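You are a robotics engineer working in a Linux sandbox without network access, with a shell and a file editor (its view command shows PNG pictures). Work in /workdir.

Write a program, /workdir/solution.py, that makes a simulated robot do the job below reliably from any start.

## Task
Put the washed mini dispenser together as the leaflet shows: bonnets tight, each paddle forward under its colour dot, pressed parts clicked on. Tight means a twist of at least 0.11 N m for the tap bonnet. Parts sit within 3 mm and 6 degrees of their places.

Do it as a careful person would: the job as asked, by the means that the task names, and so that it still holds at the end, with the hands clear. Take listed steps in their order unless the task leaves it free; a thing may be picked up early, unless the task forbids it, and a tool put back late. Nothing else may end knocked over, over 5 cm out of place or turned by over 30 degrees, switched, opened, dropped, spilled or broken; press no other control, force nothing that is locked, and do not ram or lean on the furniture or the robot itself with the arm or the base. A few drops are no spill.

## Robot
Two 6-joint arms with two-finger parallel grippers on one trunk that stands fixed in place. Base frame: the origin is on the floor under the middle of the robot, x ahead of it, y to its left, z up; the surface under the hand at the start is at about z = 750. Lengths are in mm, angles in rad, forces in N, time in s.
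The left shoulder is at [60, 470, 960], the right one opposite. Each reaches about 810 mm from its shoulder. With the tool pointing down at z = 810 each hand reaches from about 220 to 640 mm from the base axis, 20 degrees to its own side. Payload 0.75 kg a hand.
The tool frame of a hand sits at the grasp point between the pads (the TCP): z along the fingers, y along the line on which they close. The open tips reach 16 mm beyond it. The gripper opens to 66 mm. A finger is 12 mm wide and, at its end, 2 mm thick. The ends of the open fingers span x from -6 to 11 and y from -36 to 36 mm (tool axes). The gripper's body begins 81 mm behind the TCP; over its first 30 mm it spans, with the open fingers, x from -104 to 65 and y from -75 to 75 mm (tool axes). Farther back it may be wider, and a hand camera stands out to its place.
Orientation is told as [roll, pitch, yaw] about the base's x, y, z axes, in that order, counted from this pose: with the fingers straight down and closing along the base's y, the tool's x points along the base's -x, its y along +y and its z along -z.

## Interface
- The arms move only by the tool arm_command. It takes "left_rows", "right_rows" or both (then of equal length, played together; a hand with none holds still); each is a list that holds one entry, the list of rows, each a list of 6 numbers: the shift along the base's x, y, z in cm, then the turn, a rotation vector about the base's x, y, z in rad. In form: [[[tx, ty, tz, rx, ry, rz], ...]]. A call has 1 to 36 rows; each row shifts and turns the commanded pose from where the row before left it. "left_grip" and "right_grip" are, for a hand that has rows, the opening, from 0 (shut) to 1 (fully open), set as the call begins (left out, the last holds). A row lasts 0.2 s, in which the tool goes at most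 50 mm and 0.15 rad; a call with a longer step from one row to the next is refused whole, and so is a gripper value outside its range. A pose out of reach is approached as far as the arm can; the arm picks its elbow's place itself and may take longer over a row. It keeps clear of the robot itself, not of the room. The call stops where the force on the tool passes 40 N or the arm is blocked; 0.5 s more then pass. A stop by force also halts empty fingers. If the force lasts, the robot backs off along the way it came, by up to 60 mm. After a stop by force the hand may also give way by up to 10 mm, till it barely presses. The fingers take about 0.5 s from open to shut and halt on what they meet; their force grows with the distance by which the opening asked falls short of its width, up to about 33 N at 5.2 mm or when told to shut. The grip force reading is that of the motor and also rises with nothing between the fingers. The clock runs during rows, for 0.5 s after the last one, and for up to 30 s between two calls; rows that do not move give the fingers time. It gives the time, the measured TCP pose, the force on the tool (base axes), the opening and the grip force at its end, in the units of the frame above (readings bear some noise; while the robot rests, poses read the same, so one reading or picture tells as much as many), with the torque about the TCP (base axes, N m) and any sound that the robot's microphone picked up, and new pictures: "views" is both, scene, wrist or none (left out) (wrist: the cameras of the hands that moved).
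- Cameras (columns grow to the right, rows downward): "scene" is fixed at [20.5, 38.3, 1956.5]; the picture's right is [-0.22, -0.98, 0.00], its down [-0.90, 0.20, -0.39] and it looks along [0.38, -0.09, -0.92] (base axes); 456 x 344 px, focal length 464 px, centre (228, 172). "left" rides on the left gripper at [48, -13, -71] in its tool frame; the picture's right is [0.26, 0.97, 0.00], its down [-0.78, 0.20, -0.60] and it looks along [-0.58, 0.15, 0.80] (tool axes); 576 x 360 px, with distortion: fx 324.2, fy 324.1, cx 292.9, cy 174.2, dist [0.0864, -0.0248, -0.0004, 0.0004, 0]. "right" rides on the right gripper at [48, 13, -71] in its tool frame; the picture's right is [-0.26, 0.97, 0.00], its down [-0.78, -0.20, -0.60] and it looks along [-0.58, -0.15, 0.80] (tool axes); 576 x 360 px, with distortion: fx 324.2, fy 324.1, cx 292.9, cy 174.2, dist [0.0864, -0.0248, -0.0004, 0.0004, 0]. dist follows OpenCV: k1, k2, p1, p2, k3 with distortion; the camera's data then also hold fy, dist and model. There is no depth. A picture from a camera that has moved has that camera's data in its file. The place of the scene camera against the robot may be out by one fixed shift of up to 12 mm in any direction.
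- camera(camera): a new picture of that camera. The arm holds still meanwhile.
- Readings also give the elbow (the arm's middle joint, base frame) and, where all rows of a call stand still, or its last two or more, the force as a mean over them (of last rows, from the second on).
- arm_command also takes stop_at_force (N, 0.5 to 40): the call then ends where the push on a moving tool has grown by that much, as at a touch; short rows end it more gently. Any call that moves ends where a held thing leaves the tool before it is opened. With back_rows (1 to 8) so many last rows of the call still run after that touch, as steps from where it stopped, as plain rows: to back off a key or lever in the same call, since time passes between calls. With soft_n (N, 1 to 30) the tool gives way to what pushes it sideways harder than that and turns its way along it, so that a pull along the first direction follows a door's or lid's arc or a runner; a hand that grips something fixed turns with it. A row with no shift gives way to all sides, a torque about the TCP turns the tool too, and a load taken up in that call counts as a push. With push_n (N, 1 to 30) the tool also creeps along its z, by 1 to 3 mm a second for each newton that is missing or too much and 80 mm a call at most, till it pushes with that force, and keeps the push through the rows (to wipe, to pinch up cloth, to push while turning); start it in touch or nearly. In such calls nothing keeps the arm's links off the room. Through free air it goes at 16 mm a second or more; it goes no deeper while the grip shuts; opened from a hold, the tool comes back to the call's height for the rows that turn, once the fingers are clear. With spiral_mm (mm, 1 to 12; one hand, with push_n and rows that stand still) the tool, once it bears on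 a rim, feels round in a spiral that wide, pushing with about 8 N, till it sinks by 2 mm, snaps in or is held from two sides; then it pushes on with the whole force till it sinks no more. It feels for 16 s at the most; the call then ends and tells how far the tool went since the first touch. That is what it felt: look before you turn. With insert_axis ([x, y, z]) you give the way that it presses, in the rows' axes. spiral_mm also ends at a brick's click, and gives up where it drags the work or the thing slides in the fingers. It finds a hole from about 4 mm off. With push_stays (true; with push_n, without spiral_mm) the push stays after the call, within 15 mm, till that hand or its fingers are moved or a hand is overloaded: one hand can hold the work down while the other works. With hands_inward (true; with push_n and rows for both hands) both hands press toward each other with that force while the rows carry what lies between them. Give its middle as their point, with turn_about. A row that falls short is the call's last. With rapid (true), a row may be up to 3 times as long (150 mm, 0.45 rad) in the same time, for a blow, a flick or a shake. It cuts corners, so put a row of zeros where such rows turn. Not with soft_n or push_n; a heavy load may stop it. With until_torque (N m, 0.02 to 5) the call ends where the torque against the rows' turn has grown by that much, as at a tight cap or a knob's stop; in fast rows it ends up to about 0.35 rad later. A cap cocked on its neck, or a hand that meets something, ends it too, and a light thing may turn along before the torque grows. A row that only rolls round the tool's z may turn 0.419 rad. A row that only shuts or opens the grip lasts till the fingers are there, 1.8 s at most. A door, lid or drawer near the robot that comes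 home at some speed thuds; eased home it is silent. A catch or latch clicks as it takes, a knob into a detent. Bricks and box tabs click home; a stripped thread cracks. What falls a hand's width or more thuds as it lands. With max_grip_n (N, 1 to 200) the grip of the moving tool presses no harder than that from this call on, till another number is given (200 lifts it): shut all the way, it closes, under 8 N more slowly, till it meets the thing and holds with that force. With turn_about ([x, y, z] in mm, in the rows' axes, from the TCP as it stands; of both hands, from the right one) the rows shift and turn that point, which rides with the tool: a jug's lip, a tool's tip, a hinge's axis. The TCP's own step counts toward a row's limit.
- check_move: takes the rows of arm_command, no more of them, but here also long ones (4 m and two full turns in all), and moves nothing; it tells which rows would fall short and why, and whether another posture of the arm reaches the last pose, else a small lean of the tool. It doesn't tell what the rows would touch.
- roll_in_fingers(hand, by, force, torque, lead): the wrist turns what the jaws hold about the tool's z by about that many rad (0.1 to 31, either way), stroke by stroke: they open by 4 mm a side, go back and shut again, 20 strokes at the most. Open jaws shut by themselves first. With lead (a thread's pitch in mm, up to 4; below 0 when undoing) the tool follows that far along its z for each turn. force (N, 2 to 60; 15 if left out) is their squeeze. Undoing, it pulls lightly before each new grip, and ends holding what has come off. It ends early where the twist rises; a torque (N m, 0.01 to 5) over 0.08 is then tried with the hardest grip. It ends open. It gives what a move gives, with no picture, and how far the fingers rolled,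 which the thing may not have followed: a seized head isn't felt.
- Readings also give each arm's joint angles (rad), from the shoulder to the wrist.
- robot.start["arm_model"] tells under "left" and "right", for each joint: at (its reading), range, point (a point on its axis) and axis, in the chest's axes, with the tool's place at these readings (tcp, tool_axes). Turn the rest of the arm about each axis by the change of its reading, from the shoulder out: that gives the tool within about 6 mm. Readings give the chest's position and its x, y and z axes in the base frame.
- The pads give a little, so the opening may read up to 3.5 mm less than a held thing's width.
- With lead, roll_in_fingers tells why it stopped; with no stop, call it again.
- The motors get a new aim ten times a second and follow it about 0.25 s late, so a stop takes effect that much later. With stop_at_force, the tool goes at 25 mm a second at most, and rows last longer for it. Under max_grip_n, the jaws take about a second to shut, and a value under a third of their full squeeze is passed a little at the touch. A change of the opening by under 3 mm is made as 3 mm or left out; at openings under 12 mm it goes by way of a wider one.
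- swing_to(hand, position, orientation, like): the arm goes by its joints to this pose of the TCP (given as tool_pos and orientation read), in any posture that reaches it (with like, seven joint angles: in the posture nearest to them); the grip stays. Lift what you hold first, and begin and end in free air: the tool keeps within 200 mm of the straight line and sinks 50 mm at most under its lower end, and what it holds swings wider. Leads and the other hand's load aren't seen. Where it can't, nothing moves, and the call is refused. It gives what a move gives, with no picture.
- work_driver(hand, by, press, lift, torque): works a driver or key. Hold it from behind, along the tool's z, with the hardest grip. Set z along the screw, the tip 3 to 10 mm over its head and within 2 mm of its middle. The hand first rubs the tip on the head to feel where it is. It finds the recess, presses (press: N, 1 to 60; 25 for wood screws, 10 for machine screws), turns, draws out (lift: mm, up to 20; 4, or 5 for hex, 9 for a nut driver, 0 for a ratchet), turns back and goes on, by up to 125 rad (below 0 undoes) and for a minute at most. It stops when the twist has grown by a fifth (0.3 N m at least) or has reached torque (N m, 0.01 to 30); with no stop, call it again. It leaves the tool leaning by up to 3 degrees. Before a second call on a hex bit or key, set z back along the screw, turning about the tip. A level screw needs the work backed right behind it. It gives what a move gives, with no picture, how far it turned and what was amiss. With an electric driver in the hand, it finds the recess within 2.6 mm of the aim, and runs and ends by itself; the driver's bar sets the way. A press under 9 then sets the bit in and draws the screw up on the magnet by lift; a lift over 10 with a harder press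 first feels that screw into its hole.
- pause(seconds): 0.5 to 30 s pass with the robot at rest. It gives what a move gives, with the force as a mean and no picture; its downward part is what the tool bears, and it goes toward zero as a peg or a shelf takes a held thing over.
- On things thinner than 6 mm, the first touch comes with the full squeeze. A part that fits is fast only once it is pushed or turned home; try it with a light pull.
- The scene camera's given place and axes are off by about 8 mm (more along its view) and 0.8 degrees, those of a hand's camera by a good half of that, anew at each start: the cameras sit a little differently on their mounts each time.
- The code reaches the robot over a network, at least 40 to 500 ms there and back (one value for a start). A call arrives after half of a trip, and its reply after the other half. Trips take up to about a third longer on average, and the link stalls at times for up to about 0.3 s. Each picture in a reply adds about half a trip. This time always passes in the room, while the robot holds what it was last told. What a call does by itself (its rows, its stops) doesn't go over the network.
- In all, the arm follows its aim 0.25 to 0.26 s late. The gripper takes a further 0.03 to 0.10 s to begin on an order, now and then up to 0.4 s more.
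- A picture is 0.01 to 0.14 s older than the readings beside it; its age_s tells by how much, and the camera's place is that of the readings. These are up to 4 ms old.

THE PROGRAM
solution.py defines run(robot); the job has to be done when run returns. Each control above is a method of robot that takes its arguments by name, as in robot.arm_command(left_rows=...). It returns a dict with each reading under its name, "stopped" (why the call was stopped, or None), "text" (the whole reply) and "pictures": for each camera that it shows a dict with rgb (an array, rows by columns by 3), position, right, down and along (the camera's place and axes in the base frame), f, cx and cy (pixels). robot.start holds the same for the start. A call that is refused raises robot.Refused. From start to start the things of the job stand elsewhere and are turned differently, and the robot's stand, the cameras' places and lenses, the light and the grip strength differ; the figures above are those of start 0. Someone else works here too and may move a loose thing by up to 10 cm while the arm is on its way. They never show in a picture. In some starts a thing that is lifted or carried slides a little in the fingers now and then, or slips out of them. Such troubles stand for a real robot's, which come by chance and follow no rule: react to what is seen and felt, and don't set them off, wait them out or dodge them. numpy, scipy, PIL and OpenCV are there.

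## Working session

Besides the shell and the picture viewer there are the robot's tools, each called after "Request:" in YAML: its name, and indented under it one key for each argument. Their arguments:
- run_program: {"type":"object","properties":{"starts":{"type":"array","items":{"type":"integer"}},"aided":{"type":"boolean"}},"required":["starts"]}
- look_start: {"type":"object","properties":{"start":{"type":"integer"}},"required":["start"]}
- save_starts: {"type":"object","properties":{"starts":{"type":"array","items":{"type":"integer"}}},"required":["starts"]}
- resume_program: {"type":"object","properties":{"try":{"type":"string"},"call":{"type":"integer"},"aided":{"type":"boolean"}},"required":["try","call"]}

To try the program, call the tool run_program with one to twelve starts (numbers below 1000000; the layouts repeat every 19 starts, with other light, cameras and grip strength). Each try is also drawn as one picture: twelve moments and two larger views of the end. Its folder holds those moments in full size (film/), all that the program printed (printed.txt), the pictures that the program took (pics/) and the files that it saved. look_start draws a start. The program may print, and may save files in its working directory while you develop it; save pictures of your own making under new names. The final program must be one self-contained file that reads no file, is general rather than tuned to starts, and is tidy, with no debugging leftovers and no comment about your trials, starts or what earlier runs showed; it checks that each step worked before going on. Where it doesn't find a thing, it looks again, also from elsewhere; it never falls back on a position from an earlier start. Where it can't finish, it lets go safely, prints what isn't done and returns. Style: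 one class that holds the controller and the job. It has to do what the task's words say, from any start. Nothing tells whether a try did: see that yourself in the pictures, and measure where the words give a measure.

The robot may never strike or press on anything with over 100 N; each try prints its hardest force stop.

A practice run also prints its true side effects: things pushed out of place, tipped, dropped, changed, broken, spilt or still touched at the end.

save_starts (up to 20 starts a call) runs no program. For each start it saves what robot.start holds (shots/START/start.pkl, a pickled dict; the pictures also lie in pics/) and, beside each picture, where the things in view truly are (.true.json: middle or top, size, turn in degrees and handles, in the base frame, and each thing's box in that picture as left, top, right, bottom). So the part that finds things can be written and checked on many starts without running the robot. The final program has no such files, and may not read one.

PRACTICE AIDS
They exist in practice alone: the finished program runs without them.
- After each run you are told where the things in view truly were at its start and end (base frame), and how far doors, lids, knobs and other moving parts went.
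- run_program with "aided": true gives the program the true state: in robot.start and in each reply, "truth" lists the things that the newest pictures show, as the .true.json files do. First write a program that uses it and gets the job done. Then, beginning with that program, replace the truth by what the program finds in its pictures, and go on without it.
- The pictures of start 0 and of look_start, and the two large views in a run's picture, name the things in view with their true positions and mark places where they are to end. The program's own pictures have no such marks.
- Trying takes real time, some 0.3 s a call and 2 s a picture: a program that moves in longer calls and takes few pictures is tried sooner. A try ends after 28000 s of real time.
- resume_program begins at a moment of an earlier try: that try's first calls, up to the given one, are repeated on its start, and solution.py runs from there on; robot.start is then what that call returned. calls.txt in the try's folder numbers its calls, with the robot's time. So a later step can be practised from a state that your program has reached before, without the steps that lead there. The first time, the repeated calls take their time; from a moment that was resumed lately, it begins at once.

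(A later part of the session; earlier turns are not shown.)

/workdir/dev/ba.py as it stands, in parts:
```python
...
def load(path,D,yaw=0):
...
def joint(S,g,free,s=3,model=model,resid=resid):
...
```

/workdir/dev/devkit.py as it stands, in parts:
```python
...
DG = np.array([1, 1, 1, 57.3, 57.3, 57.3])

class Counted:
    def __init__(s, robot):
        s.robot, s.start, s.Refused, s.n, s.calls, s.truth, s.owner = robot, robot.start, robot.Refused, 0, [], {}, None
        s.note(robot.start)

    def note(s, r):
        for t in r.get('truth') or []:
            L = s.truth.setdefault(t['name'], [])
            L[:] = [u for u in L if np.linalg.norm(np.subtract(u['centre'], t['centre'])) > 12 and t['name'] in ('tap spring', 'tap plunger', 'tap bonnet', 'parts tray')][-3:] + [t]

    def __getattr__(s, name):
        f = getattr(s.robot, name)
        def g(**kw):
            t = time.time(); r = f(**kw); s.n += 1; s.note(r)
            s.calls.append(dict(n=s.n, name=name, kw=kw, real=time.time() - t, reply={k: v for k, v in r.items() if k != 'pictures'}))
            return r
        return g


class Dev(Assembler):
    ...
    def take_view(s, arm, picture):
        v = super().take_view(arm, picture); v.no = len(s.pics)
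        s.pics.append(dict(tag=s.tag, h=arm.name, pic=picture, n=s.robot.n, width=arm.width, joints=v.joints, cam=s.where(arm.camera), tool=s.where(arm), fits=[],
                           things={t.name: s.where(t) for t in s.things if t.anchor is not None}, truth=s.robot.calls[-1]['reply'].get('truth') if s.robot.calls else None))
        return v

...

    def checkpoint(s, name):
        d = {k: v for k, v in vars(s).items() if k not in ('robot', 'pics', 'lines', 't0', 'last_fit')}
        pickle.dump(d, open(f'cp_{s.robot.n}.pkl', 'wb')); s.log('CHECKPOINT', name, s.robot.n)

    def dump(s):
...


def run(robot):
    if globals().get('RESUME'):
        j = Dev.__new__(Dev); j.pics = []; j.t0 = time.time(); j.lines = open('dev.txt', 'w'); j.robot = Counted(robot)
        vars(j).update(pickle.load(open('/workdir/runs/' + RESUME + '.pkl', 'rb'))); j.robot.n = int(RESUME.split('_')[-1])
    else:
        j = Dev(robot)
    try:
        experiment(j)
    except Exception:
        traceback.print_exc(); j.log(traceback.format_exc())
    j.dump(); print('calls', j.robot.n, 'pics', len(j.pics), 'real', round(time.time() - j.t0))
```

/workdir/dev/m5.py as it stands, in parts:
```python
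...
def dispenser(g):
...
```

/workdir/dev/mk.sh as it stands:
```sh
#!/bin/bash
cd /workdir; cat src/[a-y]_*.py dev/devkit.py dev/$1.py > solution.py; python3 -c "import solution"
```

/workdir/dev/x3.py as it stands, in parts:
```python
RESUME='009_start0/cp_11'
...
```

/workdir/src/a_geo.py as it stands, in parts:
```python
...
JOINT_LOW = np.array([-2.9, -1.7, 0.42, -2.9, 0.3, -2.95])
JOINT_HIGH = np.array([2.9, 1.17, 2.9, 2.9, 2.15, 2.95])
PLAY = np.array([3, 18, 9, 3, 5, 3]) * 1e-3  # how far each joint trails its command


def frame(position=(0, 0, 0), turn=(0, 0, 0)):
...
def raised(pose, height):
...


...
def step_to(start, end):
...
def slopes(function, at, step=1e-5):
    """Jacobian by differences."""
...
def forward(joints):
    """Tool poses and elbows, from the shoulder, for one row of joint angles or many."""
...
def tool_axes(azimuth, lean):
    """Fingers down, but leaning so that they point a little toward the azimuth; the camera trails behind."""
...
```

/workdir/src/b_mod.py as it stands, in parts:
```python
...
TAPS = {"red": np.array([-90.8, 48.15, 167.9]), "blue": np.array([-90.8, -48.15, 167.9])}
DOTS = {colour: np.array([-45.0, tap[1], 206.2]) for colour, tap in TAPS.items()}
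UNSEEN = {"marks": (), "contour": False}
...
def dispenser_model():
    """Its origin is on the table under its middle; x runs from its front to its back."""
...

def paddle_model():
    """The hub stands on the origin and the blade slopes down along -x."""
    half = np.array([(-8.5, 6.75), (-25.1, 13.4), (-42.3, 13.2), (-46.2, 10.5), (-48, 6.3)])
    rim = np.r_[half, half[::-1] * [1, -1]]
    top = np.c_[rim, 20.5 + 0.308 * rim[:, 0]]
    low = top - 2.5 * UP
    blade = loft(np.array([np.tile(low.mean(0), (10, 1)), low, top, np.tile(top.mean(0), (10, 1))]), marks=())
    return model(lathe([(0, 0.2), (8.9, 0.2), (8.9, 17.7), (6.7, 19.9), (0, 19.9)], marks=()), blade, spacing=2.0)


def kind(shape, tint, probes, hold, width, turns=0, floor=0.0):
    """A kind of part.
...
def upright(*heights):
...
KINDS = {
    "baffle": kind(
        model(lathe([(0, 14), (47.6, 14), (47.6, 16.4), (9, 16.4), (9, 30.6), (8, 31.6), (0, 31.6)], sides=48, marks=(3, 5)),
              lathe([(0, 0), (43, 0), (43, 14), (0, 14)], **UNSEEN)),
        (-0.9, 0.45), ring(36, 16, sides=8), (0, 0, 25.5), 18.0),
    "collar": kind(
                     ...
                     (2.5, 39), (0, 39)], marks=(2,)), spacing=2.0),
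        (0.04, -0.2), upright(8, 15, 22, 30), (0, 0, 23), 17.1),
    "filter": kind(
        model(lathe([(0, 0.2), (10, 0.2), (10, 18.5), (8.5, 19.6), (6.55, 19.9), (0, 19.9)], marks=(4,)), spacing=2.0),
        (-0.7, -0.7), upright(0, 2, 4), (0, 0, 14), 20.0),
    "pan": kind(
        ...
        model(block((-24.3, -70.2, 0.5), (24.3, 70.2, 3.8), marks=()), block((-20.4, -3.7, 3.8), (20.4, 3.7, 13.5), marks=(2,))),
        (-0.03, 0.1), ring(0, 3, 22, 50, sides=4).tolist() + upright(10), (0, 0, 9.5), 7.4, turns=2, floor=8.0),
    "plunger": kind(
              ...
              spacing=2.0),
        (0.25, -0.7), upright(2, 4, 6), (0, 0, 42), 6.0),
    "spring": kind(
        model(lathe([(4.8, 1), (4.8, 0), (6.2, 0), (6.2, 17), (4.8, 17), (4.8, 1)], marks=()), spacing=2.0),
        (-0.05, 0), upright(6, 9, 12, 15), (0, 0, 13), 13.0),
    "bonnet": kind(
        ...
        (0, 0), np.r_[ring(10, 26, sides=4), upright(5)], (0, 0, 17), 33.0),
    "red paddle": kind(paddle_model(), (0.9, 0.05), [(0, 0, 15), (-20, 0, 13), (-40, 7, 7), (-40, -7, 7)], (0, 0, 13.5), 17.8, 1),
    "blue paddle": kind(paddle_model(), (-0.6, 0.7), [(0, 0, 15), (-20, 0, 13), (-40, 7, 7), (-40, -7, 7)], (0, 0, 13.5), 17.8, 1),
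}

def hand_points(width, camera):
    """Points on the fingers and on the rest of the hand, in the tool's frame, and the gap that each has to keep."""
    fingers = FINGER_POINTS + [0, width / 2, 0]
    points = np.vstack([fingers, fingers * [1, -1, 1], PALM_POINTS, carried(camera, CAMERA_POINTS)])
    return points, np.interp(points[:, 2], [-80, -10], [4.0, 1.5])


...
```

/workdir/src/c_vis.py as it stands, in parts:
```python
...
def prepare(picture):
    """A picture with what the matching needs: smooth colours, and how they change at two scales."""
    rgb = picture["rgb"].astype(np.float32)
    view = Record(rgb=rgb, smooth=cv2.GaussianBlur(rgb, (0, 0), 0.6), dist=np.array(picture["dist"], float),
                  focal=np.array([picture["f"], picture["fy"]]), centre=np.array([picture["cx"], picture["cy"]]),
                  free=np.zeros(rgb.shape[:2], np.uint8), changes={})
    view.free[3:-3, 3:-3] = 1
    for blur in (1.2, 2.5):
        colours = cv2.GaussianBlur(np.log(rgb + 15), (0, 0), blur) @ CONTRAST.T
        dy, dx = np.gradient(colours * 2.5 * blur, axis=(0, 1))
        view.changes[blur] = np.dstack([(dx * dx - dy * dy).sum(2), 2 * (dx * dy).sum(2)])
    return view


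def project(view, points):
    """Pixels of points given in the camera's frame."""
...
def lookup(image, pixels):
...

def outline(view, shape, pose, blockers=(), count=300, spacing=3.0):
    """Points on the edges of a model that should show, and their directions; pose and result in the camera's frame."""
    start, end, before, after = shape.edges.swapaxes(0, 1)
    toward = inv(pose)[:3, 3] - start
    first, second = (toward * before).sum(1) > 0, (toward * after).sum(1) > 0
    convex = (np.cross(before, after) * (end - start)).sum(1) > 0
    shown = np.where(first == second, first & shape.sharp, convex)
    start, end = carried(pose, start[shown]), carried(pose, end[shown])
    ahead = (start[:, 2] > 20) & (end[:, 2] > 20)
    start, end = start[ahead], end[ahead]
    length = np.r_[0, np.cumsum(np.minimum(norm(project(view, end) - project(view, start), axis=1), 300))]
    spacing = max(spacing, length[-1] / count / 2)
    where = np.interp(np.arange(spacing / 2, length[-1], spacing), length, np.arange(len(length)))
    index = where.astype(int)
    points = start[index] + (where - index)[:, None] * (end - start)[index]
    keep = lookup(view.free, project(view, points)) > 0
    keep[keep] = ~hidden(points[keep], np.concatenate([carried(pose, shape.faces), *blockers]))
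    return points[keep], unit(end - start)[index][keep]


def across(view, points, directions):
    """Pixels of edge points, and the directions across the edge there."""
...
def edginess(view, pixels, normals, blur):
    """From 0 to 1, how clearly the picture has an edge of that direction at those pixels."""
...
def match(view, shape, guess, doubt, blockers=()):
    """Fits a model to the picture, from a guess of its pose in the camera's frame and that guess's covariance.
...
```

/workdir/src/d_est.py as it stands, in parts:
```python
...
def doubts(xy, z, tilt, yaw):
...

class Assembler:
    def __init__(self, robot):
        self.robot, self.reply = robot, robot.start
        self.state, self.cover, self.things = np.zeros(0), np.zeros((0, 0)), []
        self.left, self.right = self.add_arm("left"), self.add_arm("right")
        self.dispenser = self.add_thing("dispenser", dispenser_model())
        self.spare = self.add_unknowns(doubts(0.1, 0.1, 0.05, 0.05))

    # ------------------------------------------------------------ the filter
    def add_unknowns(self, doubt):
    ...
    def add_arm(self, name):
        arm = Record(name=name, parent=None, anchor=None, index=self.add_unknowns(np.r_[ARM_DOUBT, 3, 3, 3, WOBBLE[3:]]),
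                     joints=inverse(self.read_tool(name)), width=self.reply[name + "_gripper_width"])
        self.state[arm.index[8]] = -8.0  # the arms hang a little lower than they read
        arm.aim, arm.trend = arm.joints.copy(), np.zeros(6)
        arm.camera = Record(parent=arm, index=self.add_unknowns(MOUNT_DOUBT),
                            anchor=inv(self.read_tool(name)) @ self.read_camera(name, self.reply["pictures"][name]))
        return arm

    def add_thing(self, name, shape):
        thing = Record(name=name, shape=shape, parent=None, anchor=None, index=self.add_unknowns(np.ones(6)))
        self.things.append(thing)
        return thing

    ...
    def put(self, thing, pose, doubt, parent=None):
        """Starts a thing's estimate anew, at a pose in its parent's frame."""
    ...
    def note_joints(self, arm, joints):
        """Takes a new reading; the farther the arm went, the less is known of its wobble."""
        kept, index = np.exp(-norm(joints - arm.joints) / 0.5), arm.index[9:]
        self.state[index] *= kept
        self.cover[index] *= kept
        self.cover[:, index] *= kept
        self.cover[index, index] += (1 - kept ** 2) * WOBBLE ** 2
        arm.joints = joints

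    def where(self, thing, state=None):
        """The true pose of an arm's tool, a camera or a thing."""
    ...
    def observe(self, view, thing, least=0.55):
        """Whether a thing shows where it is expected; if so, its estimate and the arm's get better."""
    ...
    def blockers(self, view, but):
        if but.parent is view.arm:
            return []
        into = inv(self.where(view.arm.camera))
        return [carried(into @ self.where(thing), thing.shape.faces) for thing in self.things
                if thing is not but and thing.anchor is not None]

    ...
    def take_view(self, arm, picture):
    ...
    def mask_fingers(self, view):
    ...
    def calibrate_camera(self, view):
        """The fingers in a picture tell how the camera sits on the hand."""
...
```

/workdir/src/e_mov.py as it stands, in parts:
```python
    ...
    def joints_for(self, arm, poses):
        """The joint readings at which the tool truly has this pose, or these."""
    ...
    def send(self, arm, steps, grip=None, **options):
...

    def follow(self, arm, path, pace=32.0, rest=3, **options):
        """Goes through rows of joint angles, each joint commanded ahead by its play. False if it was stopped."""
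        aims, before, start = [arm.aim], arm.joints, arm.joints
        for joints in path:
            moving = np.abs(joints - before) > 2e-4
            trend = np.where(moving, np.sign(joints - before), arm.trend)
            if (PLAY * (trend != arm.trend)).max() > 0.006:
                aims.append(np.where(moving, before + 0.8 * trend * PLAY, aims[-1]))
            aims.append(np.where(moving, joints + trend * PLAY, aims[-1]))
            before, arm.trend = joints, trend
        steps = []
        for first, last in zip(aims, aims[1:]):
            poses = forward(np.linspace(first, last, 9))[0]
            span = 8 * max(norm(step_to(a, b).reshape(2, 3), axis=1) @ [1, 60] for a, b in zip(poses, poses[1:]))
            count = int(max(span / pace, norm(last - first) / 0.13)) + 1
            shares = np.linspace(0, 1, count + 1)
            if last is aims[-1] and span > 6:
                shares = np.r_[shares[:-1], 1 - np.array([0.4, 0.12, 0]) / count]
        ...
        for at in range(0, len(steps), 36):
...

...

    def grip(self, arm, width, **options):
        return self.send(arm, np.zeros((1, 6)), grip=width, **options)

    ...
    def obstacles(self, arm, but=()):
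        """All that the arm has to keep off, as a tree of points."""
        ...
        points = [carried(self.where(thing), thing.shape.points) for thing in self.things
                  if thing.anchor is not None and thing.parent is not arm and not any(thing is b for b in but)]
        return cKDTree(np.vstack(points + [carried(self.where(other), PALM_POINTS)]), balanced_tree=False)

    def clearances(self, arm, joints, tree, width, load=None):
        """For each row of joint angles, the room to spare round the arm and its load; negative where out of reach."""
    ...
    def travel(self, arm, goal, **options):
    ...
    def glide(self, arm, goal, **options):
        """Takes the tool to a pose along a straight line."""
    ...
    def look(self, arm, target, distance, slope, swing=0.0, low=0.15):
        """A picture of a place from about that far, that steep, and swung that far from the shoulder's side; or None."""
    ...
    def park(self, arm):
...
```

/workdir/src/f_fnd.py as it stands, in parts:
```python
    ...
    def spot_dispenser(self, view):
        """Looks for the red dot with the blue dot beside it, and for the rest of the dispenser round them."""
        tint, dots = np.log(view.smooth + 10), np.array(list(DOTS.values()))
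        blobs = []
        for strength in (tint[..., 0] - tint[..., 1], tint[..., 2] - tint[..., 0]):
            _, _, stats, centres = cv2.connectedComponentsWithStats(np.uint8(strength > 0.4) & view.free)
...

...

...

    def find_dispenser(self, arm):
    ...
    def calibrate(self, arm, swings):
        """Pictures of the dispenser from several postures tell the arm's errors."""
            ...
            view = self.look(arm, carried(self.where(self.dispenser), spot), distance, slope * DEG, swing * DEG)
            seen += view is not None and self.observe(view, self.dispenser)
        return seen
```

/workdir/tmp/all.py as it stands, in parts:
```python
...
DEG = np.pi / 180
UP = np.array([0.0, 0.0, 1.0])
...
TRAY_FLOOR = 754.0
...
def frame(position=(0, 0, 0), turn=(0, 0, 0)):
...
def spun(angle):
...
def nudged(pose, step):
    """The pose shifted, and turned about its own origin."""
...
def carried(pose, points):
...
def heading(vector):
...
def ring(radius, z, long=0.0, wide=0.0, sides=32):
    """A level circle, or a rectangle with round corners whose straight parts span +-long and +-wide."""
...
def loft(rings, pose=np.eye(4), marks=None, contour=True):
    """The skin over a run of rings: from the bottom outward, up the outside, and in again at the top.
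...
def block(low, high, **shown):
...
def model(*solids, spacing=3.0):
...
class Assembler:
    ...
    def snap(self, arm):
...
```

```bash
cd /workdir; python3 - <<'E'
def edit(f,*pairs):
    s=open(f).read()
    for a,b in pairs:
        assert a in s,(f,a)
        s=s.replace(a,b)
    open(f,'w').write(s)
edit('src/b_mod.py',("(-0.9, 0.45)","(-0.5, 0.42)"),("(0.04, -0.2)","(0.04, -0.15)"),("(-0.7, -0.7)","(-0.52, -0.46)"),("(-0.03, 0.1)","(-0.03, 0.05)"),("(0.25, -0.7)","(0.11, -0.42)"),("(-0.05, 0),","(-0.07, -0.02),"),("(0.9, 0.05)","(0.8, 0.09)"),("(-0.6, 0.7)","(-0.36, 0.52)"),
 ("upright(0, 2, 4), (0, 0, 14), 20.0","ring(8, 3, sides=6), (0, 0, 14), 20.0"))
edit('src/c_vis.py',
 ("def outline(view, shape, pose, blockers=(), count=300, spacing=3.0):","def outline(view, shape, pose, blockers=(), count=300, spacing=3.0, masked=True):"),
 ("keep = lookup(view.free, project(view, points)) > 0","keep = lookup(view.free, project(view, points)) >= masked"),
 ("    for blur in (1.2, 2.5):\n","    logs = np.log(view.smooth + 10)\n    view.tint = logs[..., [0, 2]] - logs[..., [1]]\n    for blur in (1.2, 2.5):\n"))
edit('src/d_est.py',
 ("        self.spare = self","""        self.surroundings = self.add_thing("surroundings", surroundings_model())
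        names = [*KINDS, "plunger", "spring", "bonnet"]
        self.parts = [self.add_thing(name, KINDS[name].shape, KINDS[name]) for name in sorted(names, key=names.index)]
        self.spare = self"""),
 ("""    def add_thing(self, name, shape):
        thing = Record(name=name, shape=shape, parent=None, anchor=None, index=self.add_unknowns(np.ones(6)))""",
  """    def add_thing(self, name, shape, kind=None):
        thing = Thing(name=name, shape=shape, kind=kind, parent=None, anchor=None, index=self.add_unknowns(np.ones(6)))"""),
 ("class Assembler:","""class Thing(Record):
    \"\"\"A thing is equal only to itself.\"\"\"
    __eq__, __ne__, __hash__ = object.__eq__, object.__ne__, object.__hash__


class Assembler:"""),
 ("arm.aim, arm.trend = arm.joints.copy(), np.zeros(6)","arm.aim, arm.trend, arm.white = arm.joints.copy(), np.zeros(6), np.zeros(2)"),
 ("self.state[arm.index[8]] = -8.0","self.state[arm.index[8]] = -4.0"),
 ("""        kept, index = np.exp(-norm(joints - arm.joints) / 0.5), arm.index[9:]""",
  """        went, index = norm(joints - arm.joints), arm.index[9:]
        kept = np.exp(-went / 0.5 - min(went / 0.02, 0.15))"""),
 ("""                if thing is not but and thing.anchor is not None]""","""                if thing not in (but, self.surroundings) and thing.anchor is not None]"""),
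)
edit('src/b_mod.py',("def paddle_model():",'''def surroundings_model():
    """Room to keep out of, behind the trays, in the dispenser's frame."""
    leaning = [[(135, y, 0), (290, y, 0), (290, y, 280), (275, y, 280)] for y in (-120, -620)]
    return model(loft(np.array(leaning), **UNSEEN), block((235, -120, 0), (245, 620, 450), **UNSEEN), spacing=12.0)


def paddle_model():'''))
edit('src/f_fnd.py',
 ("""        tint, dots = np.log(view.smooth + 10), np.array(list(DOTS.values()))
        blobs = []
        for strength in (tint[..., 0] - tint[..., 1], tint[..., 2] - tint[..., 0]):""",
  """        dots, blobs = np.array(list(DOTS.values())), []
        for strength in (view.tint[..., 0], view.tint[..., 1] - view.tint[..., 0]):"""),
 ("""            seen += view is not None and self.observe(view, self.dispenser)
        return seen
""","""            if view is not None and self.observe(view, self.dispenser):
                bright = view.tint[view.smooth[..., 1] > np.median(view.smooth[..., 1])]
                seen += 1
                arm.white += (np.median(bright, axis=0) - arm.white) / seen
        return seen

    def likeness(self, view, part, pixels):
        \"\"\"From 0 to 1, how well the picture has the part's colour at those pixels.\"\"\"
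        off = norm(lookup(view.tint, pixels) - view.arm.white - part.kind.tint, axis=-1)
        return np.exp(-0.5 * (off / (0.09 + 0.25 * norm(part.kind.tint))) ** 2) * lookup(view.free, pixels)

    def sightings(self, view, part):
        \"\"\"Free places on the table where the picture has the part's colour and outline, the likeliest first.\"\"\"
        shape, camera, floor = part.shape, self.where(view.arm.camera), TRAY_FLOOR + part.kind.floor
        into, size = inv(camera), (shape.high - shape.low)[:2].min()
        spacing = np.clip(size / 9, 2.0, 5.0)
        places = np.mgrid[-400:400:spacing, -400:400:spacing, 0:1].reshape(3, -1).T + [*camera[:2, 3], floor]
        seen = carried(into, places)
        places = places[(seen[:, 2] > 40) & (norm(seen, axis=1) < 270 + 4 * size)
                        & (lookup(view.free, project(view, seen)) > 0)]
        taken = np.vstack([carried(self.where(thing), thing.shape.points) for thing in self.things
                           if thing is not part and thing.anchor is not None and thing.parent is None])
        places = places[np.isinf(cKDTree(taken).query(places + 8 * UP, distance_upper_bound=9)[0])]
        found = []
        for yaw in np.arange(0, 360 / part.kind.turns, 9) if part.kind.turns else [0]:
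            rest = spun(yaw * DEG)
            probes = carried(into, places[:, None] + carried(rest, part.kind.probes))
            colour = self.likeness(view, part, project(view, probes)).mean(1)
            spots, colour = places[colour > 0.4], colour[colour > 0.4]
            cells = np.unique(np.round(spots / 90), axis=0, return_inverse=True)[1].ravel()
            for group, fitting in ((spots[cells == cell], colour[cells == cell]) for cell in set(cells)):
                middle = group.mean(0)
                points, directions = outline(view, shape, into @ frame(middle) @ rest, count=25, masked=False)
                pixels = project(view, points + ((group - middle) @ into[:3, :3].T)[:, None])
                merit = edginess(view, pixels, across(view, points, directions)[1], 2.5 if size > 22 else 1.2).mean(1)
                merit *= np.sqrt(fitting)
                found += [(merit[best], frame(group[best]) @ rest) for best in np.argsort(-merit)[:40]]
        chosen = []
        for merit, pose in sorted(found, key=lambda item: -item[0]):
            if merit > 0.15 and all(norm(pose[:3, 3] - other[:3, 3]) > 10 for other in chosen) and len(chosen) < 4:
                chosen.append(pose)
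        return chosen

    def search(self, view, part):
        \"\"\"Whether the part is anywhere in the picture; if so, its estimate starts anew there.\"\"\"
        doubt = doubts(4, 1.5, 2, 7 if part.kind.turns else 0.1)
        best, into = (0.72, None), inv(self.where(view.arm.camera))
        for pose in self.sightings(view, part):
            axes = np.kron(np.eye(2), into[:3, :3])
            fit = match(view, part.shape, into @ pose, axes @ np.diag(doubt ** 2) @ axes.T, self.blockers(view, part))
            whole = len(outline(view, part.shape, into @ pose, masked=False)[0])
            self.last_fit = fit
            if fit and fit.count > 0.6 * whole and fit.share > best[0]:
                best = fit.share, inv(into) @ nudged(into @ pose, fit.step)
        if best[1] is None:
            return False
        self.put(part, frame((*best[1][:2, 3], TRAY_FLOOR + part.kind.floor)) @ spun(heading(best[1][:2, 0])), doubt)
        if not self.observe(view, part):
            part.anchor = None
        return part.anchor is not None
"""))
E
cat > dev/t11.py <<'E'
exec(open('/workdir/dev/load.py').read())
log=pickle.load(open('/workdir/runs/008_start0/log.pkl','rb')); P=log['pics']
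j=Assembler(Record(start=log['start']))
for arm in(j.right,j.left): j.calibrate_camera(j.take_view(arm,log['start']['pictures'][arm.name])); arm.white=np.array([-.03,0])
def V(i):
    v=j.take_view(getattr(j,P[i]['h']),P[i]['pic']); j.mask_fingers(v); return v
j.spot_dispenser(V(2))
for i in [*range(3,9),*range(34,38)]: j.observe(V(i),j.dispenser)
D=j.where(j.dispenser)
for i in [int(a) for a in sys.argv[1].split(',')]:
    v=V(i); print('view',i)
    for p in j.parts: p.anchor=None
    for p in j.parts:
        t=time.time(); j.last_fit=None; ok=j.search(v,p); f=j.last_fit
        if ok or f or time.time()-t>1: print('  ',p.name,ok,ok and (inv(D)@j.where(p))[:3,3]+[501,-90,750],ok and round(heading(j.where(p)[:2,0])/DEG),f and (round(f.share,2),f.count),round(time.time()-t,1))
E
python3 dev/t11.py 24,26,28,30,41,48,43
```

```text
view 24
   collar False False False (np.float64(0.42), 192) 0.5
   spike False False False (np.float64(0.41), 93) 0.2
   pan False False False (np.float64(0.57), 183) 0.7
   grille True [ 478.48 -384.11  761.66] 0 (np.float64(0.88), 156) 0.8
   plunger True [ 344.87 -270.18  752.64] 0 (np.float64(0.96), 72) 0.2
   plunger True [ 406.67 -272.22  754.05] 0 (np.float64(0.95), 66) 0.2
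   spring True [ 406.85 -322.25  753.54] 0 (np.float64(0.79), 33) 0.2
   spring True [ 345.27 -319.8   752.55] 0 (np.float64(0.78), 37) 0.2
   bonnet True [ 406.23 -379.21  754.38] 0 (np.float64(0.95), 96) 0.3
   bonnet True [ 344.39 -379.33  754.23] 0 (np.float64(0.94), 112) 0.3
   red paddle True [ 397.06 -436.84  753.06] -1 (np.float64(0.99), 105) 0.6
   blue paddle True [ 395.25 -496.87  754.12] 1 (np.float64(0.92), 118) 0.7
view 26
   spike False False False (np.float64(0.37), 95) 0.2
   pan False False False (np.float64(0.37), 439) 0.7
   grille True [ 478.79 -384.14  762.34] 0 (np.float64(0.86), 263) 0.7
   spring False False False (np.float64(0.21), 42) 0.2
   spring False False False (np.float64(0.21), 42) 0.2
   bonnet True [ 405.9  -378.21  754.27] 0 (np.float64(0.97), 117) 0.3
   bonnet False False False (np.float64(0.96), 67) 0.1
   red paddle True [ 395.85 -436.22  754.37] 0 (np.float64(0.93), 105) 0.6
   blue paddle True [ 395.99 -495.97  754.37] -1 (np.float64(0.96), 85) 0.5
view 28
   collar False False False (np.float64(0.27), 353) 0.4
   spike False False False (np.float64(0.45), 55) 0.2
   pan True [ 564.89 -384.08  753.44] 0 (np.float64(0.84), 231) 1.4
   grille True [ 477.98 -384.48  761.94] 0 (np.float64(0.87), 267) 1.3
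   plunger False False False (np.float64(1.0), 37) 0.1
   plunger False False False (np.float64(1.0), 37) 0.1
   spring True [ 407.19 -321.18  752.22] 0 (np.float64(0.79), 48) 0.2
   bonnet False False False (np.float64(0.63), 62) 0.2
   bonnet False False False (np.float64(0.63), 62) 0.2
view 30
   collar False False False (np.float64(0.32), 189) 0.5
   spike False False False (np.float64(0.57), 49) 0.2
   pan True [ 566.24 -384.37  753.45] -1 (np.float64(0.9), 297) 1.7
   grille True [ 477.72 -384.16  761.6 ] 0 (np.float64(0.93), 236) 1.4
   spring False False False (np.float64(0.26), 50) 0.2
   spring False False False (np.float64(0.26), 50) 0.2
   bonnet True [ 405.66 -378.01  753.83] 0 (np.float64(0.98), 116) 0.3
   bonnet False False False (np.float64(0.57), 51) 0.2
   red paddle False False False (np.float64(0.26), 101) 0.4
   blue paddle True [ 395.33 -494.53  753.66] 97 (np.float64(0.79), 71) 0.5
view 41
   collar True [401.05 160.6  753.36] 0 (np.float64(0.9), 500) 0.5
   spike True [396.03 294.53 754.16] 0 (np.float64(1.0), 97) 0.3
   pan False False False (np.float64(0.44), 262) 0.7
   grille False False False (np.float64(0.55), 155) 0.6
   bonnet False False False (np.float64(0.06), 36) 0.1
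   bonnet False False False (np.float64(0.06), 36) 0.1
view 48
   baffle True [535.46 373.27 753.98] 0 (np.float64(0.89), 237) 0.4
   collar False False False (np.float64(0.46), 147) 0.4
   filter True [506.79 287.06 754.1 ] 0 (np.float64(1.0), 58) 0.2
   pan False False False (np.float64(0.24), 213) 1.3
   grille False False False (np.float64(0.53), 124) 0.9
   spring False False False (np.float64(0.36), 39) 0.1
   spring False False False (np.float64(0.36), 39) 0.1
   bonnet False False False (np.float64(0.3), 54) 0.2
   bonnet False False False (np.float64(0.3), 54) 0.2
   blue paddle False False False (np.float64(0.36), 56) 0.6
view 43
   collar True [401.84 161.52 753.64] 0 (np.float64(0.91), 493) 0.7
   spike True [396.91 296.59 753.85] 0 (np.float64(0.97), 111) 0.3
   pan False False False (np.float64(0.47), 19) 0.8
   grille False False False (np.float64(0.29), 42) 0.8
   bonnet False False False (np.float64(0.49), 37) 0.2
   bonnet False False False (np.float64(0.49), 37) 0.2
```

```bash
cd /workdir; cat > dev/ed.py <<'E'
def edit(f,*pairs):
    f='/workdir/'+f; s=open(f).read()
    for a,b in pairs:
        assert a in s,(f,a)
        s=s.replace(a,b)
    open(f,'w').write(s)
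def between(f,a,b,new):
    f='/workdir/'+f; s=open(f).read(); i=s.index(a); k=s.index(b,i) if b else len(s)
    open(f,'w').write(s[:i]+new+s[k:])
E
python3 - <<'E'
import sys; sys.path.insert(0,'dev')
from ed import *
between('src/e_mov.py','    def follow(','    def grip(','''    def drive(self, arm, aims, pace=32.0, rest=3, **options):
        """Commands the joints through these rows of angles, easing into the last. False if it was stopped."""
        steps = []
        for first, last in zip([arm.aim, *aims], aims):
            poses = forward(np.linspace(first, last, 9))[0]
            span = 8 * max(norm(step_to(a, b).reshape(2, 3), axis=1) @ [1, 60] for a, b in zip(poses, poses[1:]))
            count = int(max(span / pace, norm(last - first) / 0.13)) + 1
            shares = np.linspace(0, 1, count + 1)
            if last is aims[-1] and span > 6:
                shares = np.r_[shares[:-1], 1 - np.array([0.4, 0.12, 0]) / count]
            poses = forward(first + shares[:, None] * (last - first))[0]
            steps += [step_to(a, b) for a, b in zip(poses, poses[1:])]
        steps, arm.aim = steps + [np.zeros(6)] * rest, aims[-1]
        for at in range(0, len(steps), 36):
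            if self.send(arm, steps[at:at + 36], **options)["stopped"]:
                arm.aim, arm.trend = arm.joints.copy(), np.zeros(6)
                return False
        return True

    def follow(self, arm, path, touching=False, **options):
        """Goes through rows of joint angles, each joint commanded ahead by its play. False if it was stopped."""
        aims, before, start = [arm.aim], arm.joints, arm.joints
        for joints in path:
            moving = np.abs(joints - before) > 2e-4
            trend = np.where(moving, np.sign(joints - before), arm.trend)
            if (PLAY * (trend != arm.trend)).max() > 0.006 and not touching:
                aims.append(np.where(moving, before + 0.8 * trend * PLAY, aims[-1]))
            aims.append(np.where(moving, joints + trend * PLAY, aims[-1]))
            before, arm.trend = joints, trend
        arrived = self.drive(arm, aims[1:], **options)
        if arrived and not touching:
            arm.aim = np.where(np.abs(arm.joints - start) > 2e-3, arm.joints + arm.trend * PLAY,
                               np.clip(arm.aim, arm.joints - 2 * PLAY, arm.joints + 2 * PLAY))
        return arrived

    def relax(self, arm):
        """Takes the push off the tool, and leaves it where it is."""
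        arm.trend = np.zeros(6)
        return self.drive(arm, [arm.joints.copy()], pace=8.0, rest=1)

    def leverage(self, arm, point):
        """How a point of the tool shifts and turns with each joint."""
        angles = arm.joints + self.state[arm.index[:6]]
        origin = forward(angles)[0] @ frame(point)
        return slopes(lambda q: step_to(origin, forward(q)[0] @ frame(point)), angles)

    def settle(self, arm, goal, point, within=0.6, tries=4):
        """Brings a point of the tool over where the goal pose has it; the stiff joints rather rest than turn back."""
        weights = np.array([1, 1, 0.3, 30, 30, 20])
        for attempt in range(tries + 1):
            error = step_to(self.where(arm) @ frame(point), goal @ frame(point)) * weights
            if (norm(error[:3]) < within and norm(error[3:]) < 2 * within) or attempt == tries:
                return norm(error[:2])
            rows = self.leverage(arm, point) * weights[:, None]
            change, stiffness = np.zeros(6), np.full(6, 25.0)
            for _ in range(3):
                stiffness[(change * arm.trend < 0) & (np.abs(change) < 0.3 * PLAY) & (PLAY > 0.006)] = 1e4
                change = np.linalg.solve(rows.T @ rows + np.diag(stiffness ** 2), rows.T @ error)
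            self.follow(arm, [arm.joints + change * (np.abs(change) > 6e-4)], rest=2)

    def bear(self, arm, goal, point, force, **options):
        """Aims the tool at a pose, and so far beyond it that a point of the tool would push with that force there."""
        target = arm.joints + self.joints_for(arm, goal) - self.joints_for(arm, self.where(arm))
        give = self.leverage(arm, point)[:3].T @ force / STIFFNESS
        return self.follow(arm, [target + give], touching=True, **{"pace": 3.0, **options})

''')
edit('src/a_geo.py',("# how far each joint trails its command\n","# how far each joint trails its command\nSTIFFNESS = np.array([145, 235, 300, 80, 150, 60]) * 1e3  # N mm for each rad\n"))
edit('src/e_mov.py',("thing.parent is not arm and not any(thing is b for b in but)]","thing.parent is not arm and thing not in but]"))
edit('src/f_fnd.py',("best, into = (0.72, None),","best, into = (0.7 if part.name == \"spring\" else 0.8, None),"),("0.6 * whole","0.7 * whole"))
open('src/f_fnd.py','a').write('''
    def survey(self, arm, spots, parts):
        """Looks at one spot after another till all these parts are found."""
        for spot in spots:
            if all(part.anchor is not None for part in parts):
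                break
            view = self.look(arm, spot, 250, 62 * DEG)
            if view is not None:
                self.review(view, [part for part in self.parts if part.parent is None])
                for part in parts:
                    if part.anchor is None:
                        self.search(view, part)
        return all(part.anchor is not None for part in parts)

    def shown(self, view, thing):
        """The share of a thing's outline that should show in a picture."""
        pose = inv(self.where(view.arm.camera)) @ self.where(thing)
        whole = outline(view, thing.shape, pose, masked=False)[0]
        return len(outline(view, thing.shape, pose, self.blockers(view, thing))[0]) / max(len(whole), 25)

    def review(self, view, things):
        """Corrects the estimates of those things that show well; gives the ones that aren't where they were."""
        return [thing for thing in things
                if thing.anchor is not None and self.shown(view, thing) > 0.6 and not self.observe(view, thing)]
''')
open('src/g_hnd.py','w').write('''
    # ------------------------------------------------------------ handling parts

    def merits(self, arm, tools, width, tree):
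        """How well the arm can take each of these tool poses; minus infinity where it can't."""
        joints = self.joints_for(arm, tools)
        merit = np.full(len(tools), -np.inf)
        able = ((joints > JOINT_LOW + 0.02) & (joints < JOINT_HIGH - 0.02)).all(1) & (np.abs(joints[:, 5]) < 2.2)
        if able.any():
            q, room = joints[able], self.clearances(arm, joints[able], tree, width)
            merit[able] = np.where(room > 0, np.minimum(room, 5) - 12 * np.maximum(0.8 - q[:, 2], 0)
                                   - 1.0 * np.abs(q[:, 3]) - 0.7 * np.abs(q[:, 5]), -np.inf)
        return merit

    def resting(self, part):
        """A loose part's pose, set level."""
        pose = self.where(part)
        return frame(carried(pose, part.kind.hold)) @ spun(heading(pose[:2, 0])) @ frame(-part.kind.hold)

    def plan(self, arm, part, start, goals):
        """The best way to take a part from one pose to any of these: merit, tool pose at the start, and goal; or None."""
        kind, tree = part.kind, self.obstacles(arm, but=[part])
        azimuths = [-90 * DEG, 90 * DEG] if part.name == "pan" else [0, np.pi] if part.name == "grille" else (
            np.arange(-45, 46, 15) * DEG if kind.turns else [0])
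        spins = np.array([spun(angle) for angle in np.linspace(0, 2 * np.pi, kind.turns or 24, endpoint=False)])
        starts, ends = start @ spins, np.concatenate([goal @ spins for goal in goals])
        around = cKDTree(np.vstack([tree.data, carried(start, part.shape.points)]), balanced_tree=False)
        best = None
        for azimuth, lean in product(azimuths, LEANS):
            grasp = frame(kind.hold) @ tool_axes(azimuth, lean) @ frame(-PINCH)
            there = self.merits(arm, ends @ grasp, kind.width + 7, tree)
            if there.max() > -np.inf:
                here = self.merits(arm, starts @ grasp, opening(part), around)
                merit = here.max() + there.max() - 3 * lean
                if merit > (best.merit if best else -np.inf):
                    best = Record(merit=merit, tool=starts[here.argmax()] @ grasp, goal=ends[there.argmax()], grasp=grasp)
        return best

    def take(self, arm, part, plan):
        """Picks a part up. False, with the hand empty and clear, if the part wasn't there or didn't stay."""
        offset = inv(self.resting(part)) @ plan.tool
        back = raised(plan.tool @ frame((0, 0, -32)), 14)
        if not self.travel(arm, self.joints_for(arm, back), grip=66):
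            return False
        view = self.snap(arm)
        if not self.observe(view, part):
            return False
        self.review(view, [other for other in self.parts if other is not part and other.parent is None])
        tool = self.resting(part) @ offset
        self.glide(arm, raised(tool @ frame((0, 0, -12)), 5), grip=opening(part), pace=12.0)
        self.glide(arm, tool, pace=6.0)
        self.settle(arm, tool, PINCH, within=1.0, tries=2)
        self.log('at grasp', step_to(self.where(arm), tool) * DG)
        self.grip(arm, 0)
        self.log('width', arm.width, self.reply[arm.name + '_grip_force'])
        held = inv(self.where(arm)) @ self.where(part)
        held[1, 3] -= carried(held, part.kind.hold)[1]
        self.put(part, held, np.r_[1.2, 0.6, 1.2, np.array([2, 3, 2]) * DEG], arm)
        self.glide(arm, raised(self.where(arm), 35), pace=10.0)
        return self.observe(self.snap(arm), part)

    def tool_for(self, arm, part, pose):
        """The tool's pose that gives the held part this pose."""
        return pose @ inv(self.where(part)) @ self.where(arm)
''')
edit('src/b_mod.py',("def hand_points(",'''PINCH = np.array([3.5, 0.0, 13.0])  # where the fingertips meet a part, in the tool's frame
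LEANS = np.array([0, 8, 15, 21, 26, 30, 37, 45]) * DEG


def opening(part):
    """How wide the fingers go down round a part."""
    return max(part.kind.width + 15, 24)


def hand_points('''))
edit('dev/devkit.py',("j.robot.n = int(RESUME.split('_')[-1])","j.robot.n = int(RESUME.split('_')[-1])\n        for p in j.parts: p.kind = KINDS[p.name]; p.shape = p.kind.shape\n        j.dispenser.shape = dispenser_model()"),
 ("things={t.name: s.where(t) for t in s.things if t.anchor is not None}","things={i: s.where(t) for i, t in enumerate(s.things) if t.anchor is not None}"),
 ("    def checkpoint(","""    def state_of(s, tag, arm, part=None, goal=None):
        r = s.reply
        s.log(tag, 'F', np.array(r[arm.name + '_contact_force']), 'T', np.array(r[arm.name + '_torque']), 'w', arm.width, 'lag', ((arm.aim - arm.joints) * 1e3).round(),
              *(['part', step_to(goal, s.where(part)) * DG] if part else []), r['stopped'] or '', *[f'{k}={v}' for k, v in r.items() if 'sound' in k or 'heard' in k])

    def checkpoint("""))
E
cat > dev/x4.py <<'E'
def setup(j):
    R, L = j.right, j.left
    for arm in (R, L): j.calibrate_camera(j.take_view(arm, j.reply['pictures'][arm.name]))
    j.log('park', j.park(L))
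    j.log('find', j.find_dispenser(R), j.where(j.dispenser)[:3, 3])
    j.calibrate(R, [((-30, 0, 200), 250, 55, 15), ((-70, 0, 170), 220, 30, -45), ((-70, 0, 170), 220, 45, 15), ((-70, 0, 150), 230, 60, -30)])
    D = j.where(j.dispenser); j.put(j.surroundings, D, doubts(.1, .1, .01, .01))
    j.log('survey', j.survey(R, carried(D, [(20, -290, 10), (-120, -230, 10), (-120, -370, 10), (-60, -300, 10), (20, -200, 10), (20, -390, 10)]), j.parts[4:]))
    for p in j.parts:
        if p.anchor is not None: j.log(p.name, (inv(j.where(j.dispenser)) @ j.where(p))[:3, 3])
    j.checkpoint('surveyed')

def experiment(j):
    setup(j); R = j.right
    for part, tap in zip([p for p in j.parts if p.name == 'plunger'], TAPS.values()):
        seat = lambda: j.where(j.dispenser) @ frame(tap)
        plan = j.plan(R, part, j.resting(part), [raised(seat(), -30)]); j.log('plan', plan.merit, j.joints_for(R, plan.tool), np.arccos(-plan.tool[2, 2]) / DEG)
        j.log('take', j.take(R, part, plan))
        spin = inv(raised(seat(), -30)) @ plan.goal; spin = spun(heading(spin[:2, 0]))
        tool = lambda h: j.tool_for(R, part, raised(seat() @ spin, h))
        j.log('travel', j.travel(R, j.joints_for(R, tool(22))))
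        for h in (8, 3):
            v = j.snap(R); j.observe(v, part); j.observe(v, j.dispenser); j.state_of('seen', R, part, seat() @ spin)
            j.glide(R, tool(h), pace=5.0); j.state_of('glided', R, part, seat() @ spin)
        point = (inv(j.where(R)) @ j.where(part))[:3, 3]
        j.log('settle', j.settle(R, tool(2), point)); j.state_of('settled', R, part, seat() @ spin)
        j.checkpoint('over')
        for h in (-4, -10, -18, -24, -28, -32, -35):
            j.bear(R, tool(h), point, np.zeros(3)); j.state_of(f'bear {h}', R, part, seat() @ spin)
            if (inv(seat()) @ j.where(part))[2, 3] > h + 3: break
        j.snap(R); j.relax(R); j.state_of('relaxed', R, part, seat() @ spin)
        j.grip(R, 24); j.put(part, inv(j.where(j.dispenser)) @ j.where(part), doubts(1, 4, 2, .1), j.dispenser)
        j.glide(R, raised(j.where(R) @ frame((0, 0, -15)), 25), pace=10.0); j.grip(R, 66)
        v = j.snap(R); j.observe(v, j.dispenser); j.observe(v, part); j.log('rest', step_to(seat() @ spin, j.where(part)) * DG)
        j.checkpoint('placed')
E
dev/mk.sh x4
```

```text
(no output)
```

Request:
run_program:
  starts: [0]
  aided: true

```text
start 0: the program ran to its end; ended at 46 s after 17 calls; force stops 0; side effects: none; picture: runs/011_start0/film.png
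truly, at the start (base frame, mm): mini dispenser middle [501.0, -90.0, 870.0], turned -90.0 degrees; bottle collar middle [400.0, 160.0, 778.0], turned -90.0 degrees; tap plunger middle [343.0, -273.0, 780.0], turned -90.0 degrees; tap spring middle [343.0, -323.0, 763.0], turned -90.0 degrees; tap plunger middle [405.0, -273.0, 780.0], turned -90.0 degrees; tap spring middle [405.0, -323.0, 763.0], turned -90.0 degrees; drip pan middle [563.0, -385.0, 766.0], turned -90.0 degrees; drip grille middle [477.0, -385.0, 769.0], turned -90.0 degrees; tank baffle middle [534.0, 372.0, 770.0], turned 73.0 degrees; bottle spike middle [395.0, 295.0, 773.0], turned -90.0 degrees; air filter middle [505.0, 285.0, 764.0], turned -90.0 degrees; tap bonnet middle [343.0, -379.0, 767.0], turned -90.0 degrees; red paddle middle [375.0, -437.0, 764.0], turned -90.0 degrees; tap bonnet middle [405.0, -379.0, 767.0], turned -90.0 degrees; blue paddle middle [375.0, -497.0, 764.0], turned -90.0 degrees; parts tray middle [455.0, 205.0, 756.0], turned -90.0 degrees
truly, at the end (base frame, mm): mini dispenser middle [501.0, -90.0, 870.0], turned -90.0 degrees; bottle collar middle [400.0, 160.0, 778.0], turned -90.0 degrees; tap plunger middle [343.0, -273.0, 780.0], turned -90.0 degrees; tap spring middle [343.0, -323.0, 763.0], turned -90.0 degrees; tap plunger middle [405.0, -273.0, 780.0], turned -90.0 degrees; tap spring middle [405.0, -323.0, 763.0], turned -90.0 degrees; drip pan middle [563.0, -385.0, 766.0], turned -90.0 degrees; drip grille middle [477.0, -385.0, 769.0], turned -90.0 degrees; tank baffle middle [534.0, 372.0, 770.0], turned 73.0 degrees; bottle spike middle [395.0, 295.0, 773.0], turned -90.0 degrees; air filter middle [505.0, 285.0, 764.0], turned -90.0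 degrees; tap bonnet middle [343.0, -379.0, 767.0], turned -90.0 degrees; red paddle middle [375.0, -437.0, 764.0], turned -90.0 degrees; tap bonnet middle [405.0, -379.0, 767.0], turned -90.0 degrees; blue paddle middle [375.0, -497.0, 764.0], turned -90.0 degrees; parts tray middle [455.0, -385.0, 756.0], turned -90.0 degrees
Traceback (most recent call last):
  File "solution.py", line 1058, in run
    experiment(j)
    ~~~~~~~~~~^^^
  File "solution.py", line 1075, in experiment
    setup(j); R = j.right
    ~~~~~^^^
  File "solution.py", line 1072, in setup
    j.checkpoint('surveyed')
    ~~~~~~~~~~~~^^^^^^^^^^^^
  File "solution.py", line 1043, in checkpoint
    pickle.dump(d, open(f'cp_{s.robot.n}.pkl', 'wb')); s.log('CHECKPOINT', name, s.robot.n)
    ~~~~~~~~~~~^^^^^^^^^^^^^^^^^^^^^^^^^^^^^^^^^^^^^^
_pickle.PicklingError: Can't pickle <class '<run_path>.Thing'>: import of module '<run_path>' failed
calls 17 pics 10 real 49
```

```bash
cd /workdir; cat runs/011_start0/dev.txt | cut -c1-150 | head -70; python3 - <<'E'
import sys; sys.path.insert(0,'dev')
from ed import *
edit('dev/devkit.py',("class Counted:","""class Saver(pickle.Pickler):
    def persistent_id(s, o): return 'Thing' if o is Thing else None


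class Loader(pickle.Unpickler):
    def persistent_load(s, i): return Thing


class Counted:"""),("pickle.dump(d, open(f'cp_{s.robot.n}.pkl', 'wb'))","Saver(open(f'cp_{s.robot.n}.pkl', 'wb'), 1).dump(d)"),
("pickle.load(open('/workdir/runs/' + RESUME + '.pkl', 'rb'))","Loader(open('/workdir/runs/' + RESUME + '.pkl', 'rb')).load()"))
edit('dev/devkit.py',("'wb'), 1)","'wb'))"))
E
dev/mk.sh x4; cd tmp; python3 - <<'E'
import runpy,pickle
g=runpy.run_path('/workdir/solution.py')
st=pickle.load(open('/workdir/shots/0/start.pkl','rb'))
j=g['Dev'](g['Record'](start=st,Refused=Exception)); j.checkpoint('x'); d=g['Loader'](open('cp_0.pkl','rb')).load(); print(d['parts'][0] in d['things'], type(d['parts'][0]))
E
```

```text
[0 1s] pic 0 right fingers OK share 0.99 n 216 surprise 1.3 step [ 1.29  2.33 -0.83  0.41  0.24 -0.27]
[0 1s] pic 1 left fingers OK share 1.00 n 223 surprise 2.1 step [ 0.09 -4.61 -5.6   0.03 -0.05  0.57]
[1 5s] park True
[3 10s] pic 2 right dispenser OK share 0.99 n 121 surprise 1.0 step [ 1.82 -1.5   1.92  0.25  0.69  0.33]
[3 10s] find True [ 507.91 -111.35  750.  ]
[5 14s] pic 3 right dispenser OK share 0.99 n 195 surprise 1.6 step [ 3.03 -2.37  1.5   1.13  0.32  0.18]
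[7 19s] pic 4 right dispenser OK share 1.00 n 184 surprise 1.0 step [ 0.39  0.45 -0.27  0.06 -0.   -0.04]
[9 23s] pic 5 right dispenser OK share 0.99 n 172 surprise 1.4 step [-0.1  -0.86  0.03  0.18  0.03  0.11]
[11 27s] pic 6 right dispenser OK share 0.99 n 176 surprise 1.5 step [ 0.23  0.43 -0.29 -0.1  -0.04 -0.1 ]
[13 33s] pic 7 right pan OK share 0.99 n 285 surprise 0.6 step [-0.03 -0.5   0.62 -0.47  0.29  0.21]
[13 35s] pic 7 right grille OK share 0.93 n 262 surprise 0.7 step [-0.02 -0.29  0.39  1.22  0.01  0.03]
[13 35s] pic 7 right plunger OK share 0.95 n 58 surprise 0.2 step [ 0.02 -0.07  0.1  -0.33  0.25  0.17]
[15 42s] pic 8 right plunger OK share 0.96 n 50 surprise 1.1 step [-0.47 -0.76  0.79  0.04 -0.3  -0.11]
[15 42s] pic 8 right plunger OK share 0.96 n 53 surprise 0.5 step [ 0.01 -0.26  0.4  -0.72 -0.13 -0.1 ]
[15 42s] pic 8 right spring OK share 0.77 n 35 surprise 1.1 step [ 0.   -0.64  0.92 -1.72  0.51  0.37]
[15 42s] pic 8 right spring OK share 0.64 n 28 surprise 0.5 step [-0.1   0.15  0.54 -0.25 -0.72 -0.55]
[15 43s] pic 8 right bonnet OK share 0.99 n 86 surprise 0.6 step [-0.12 -0.33  0.85 -0.28  0.08  0.04]
[15 43s] pic 8 right bonnet OK share 0.96 n 107 surprise 0.5 step [-0.01 -0.4   0.55 -0.33 -0.11 -0.03]
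[15 44s] pic 8 right red paddle OK share 0.93 n 73 surprise 1.3 step [ 0.26  0.12 -0.4   2.47  0.79  0.55]
[17 48s] pic 9 right pan OK share 0.79 n 247 surprise 0.7 step [ 0.58 -0.17  0.11 -0.08 -0.07 -0.05]
[17 48s] pic 9 right grille OK share 0.93 n 164 surprise 2.2 step [-0.09  0.18 -0.02  1.18  0.34  0.19]
[17 48s] pic 9 right bonnet OK share 0.99 n 80 surprise 1.3 step [ 0.28 -0.5  -0.53  0.08 -0.05 -0.01]
[17 48s] pic 9 right bonnet OK share 0.96 n 74 surprise 0.2 step [ 0.03 -0.03  0.01  0.06  0.01  0.02]
[17 48s] pic 9 right red paddle OK share 0.85 n 75 surprise 3.4 step [-0.74  0.05  1.38 -1.84 -0.21 -1.07]
[17 49s] pic 9 right blue paddle OK share 0.97 n 78 surprise 1.8 step [-0.    0.51 -0.83  3.39 -0.4  -0.22]
[17 49s] survey True
[17 49s] pan [  63.7  -293.67    3.6 ]
[17 49s] grille [ -22.47 -294.02   12.04]
[17 49s] plunger [ -94.76 -181.88    2.96]
[17 49s] plunger [-157.17 -182.43    3.75]
[17 49s] spring [-156.75 -231.96    3.08]
[17 49s] spring [ -94.85 -232.34    3.71]
[17 49s] bonnet [ -95.26 -288.13    3.8 ]
[17 49s] bonnet [-157.1  -288.21    3.61]
[17 49s] red paddle [-105.16 -346.47    3.09]
[17 49s] blue paddle [-106.96 -405.9     4.85]
[17 49s] Traceback (most recent call last):
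  File "solution.py", line 1058, in run
    experiment(j)
    ~~~~~~~~~~^^^
  File "solution.py", line 1075, in experiment
    setup(j); R = j.right
    ~~~~~^^^
  File "solution.py", line 1072, in setup
    j.checkpoint('surveyed')
    ~~~~~~~~~~~~^^^^^^^^^^^^
  File "solution.py", line 1043, in checkpoint
    pickle.dump(d, open(f'cp_{s.robot.n}.pkl', 'wb')); s.log('CHECKPOINT', name, s.robot.n)
    ~~~~~~~~~~~^^^^^^^^^^^^^^^^^^^^^^^^^^^^^^^^^^^^^^
_pickle.PicklingError: Can't pickle <class '<run_path>.Thing'>: import of module '<run_path>' failed

True <class '<run_path>.Thing'>
```

Request:
run_program:
  starts: [0]
  aided: true

```text
start 0: the program ran to its end; ended at 146 s after 74 calls; force stops 0; side effects: none; picture: runs/012_start0/film.png
truly, at the start (base frame, mm): mini dispenser middle [501.0, -90.0, 870.0], turned -90.0 degrees; bottle collar middle [400.0, 160.0, 778.0], turned -90.0 degrees; tap plunger middle [343.0, -273.0, 780.0], turned -90.0 degrees; tap spring middle [343.0, -323.0, 763.0], turned -90.0 degrees; tap plunger middle [405.0, -273.0, 780.0], turned -90.0 degrees; tap spring middle [405.0, -323.0, 763.0], turned -90.0 degrees; drip pan middle [563.0, -385.0, 766.0], turned -90.0 degrees; drip grille middle [477.0, -385.0, 769.0], turned -90.0 degrees; tank baffle middle [534.0, 372.0, 770.0], turned 73.0 degrees; bottle spike middle [395.0, 295.0, 773.0], turned -90.0 degrees; air filter middle [505.0, 285.0, 764.0], turned -90.0 degrees; tap bonnet middle [343.0, -379.0, 767.0], turned -90.0 degrees; red paddle middle [375.0, -437.0, 764.0], turned -90.0 degrees; tap bonnet middle [405.0, -379.0, 767.0], turned -90.0 degrees; blue paddle middle [375.0, -497.0, 764.0], turned -90.0 degrees; parts tray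 middle [455.0, 205.0, 756.0], turned -90.0 degrees
truly, at the end (base frame, mm): mini dispenser middle [500.0, -90.0, 870.0], turned -90.0 degrees; bottle collar middle [400.0, 160.0, 778.0], turned -90.0 degrees; tap plunger middle [410.0, -139.0, 926.0], turned -48.0 degrees; tap plunger middle [411.0, -42.0, 926.0], turned -51.0 degrees; drip pan middle [563.0, -385.0, 766.0], turned -90.0 degrees; drip grille middle [477.0, -385.0, 769.0], turned -90.0 degrees; tank baffle middle [534.0, 372.0, 770.0], turned 73.0 degrees; bottle spike middle [395.0, 295.0, 773.0], turned -90.0 degrees; air filter middle [505.0, 285.0, 764.0], turned -90.0 degrees; tap bonnet middle [343.0, -379.0, 767.0], turned -90.0 degrees; red paddle middle [375.0, -437.0, 764.0], turned -90.0 degrees; tap bonnet middle [405.0, -379.0, 767.0], turned -90.0 degrees; parts tray middle [455.0, -385.0, 756.0], turned -90.0 degrees; parts tray middle [455.0, 205.0, 756.0], turned -90.0 degrees
calls 74 pics 23 real 204
```

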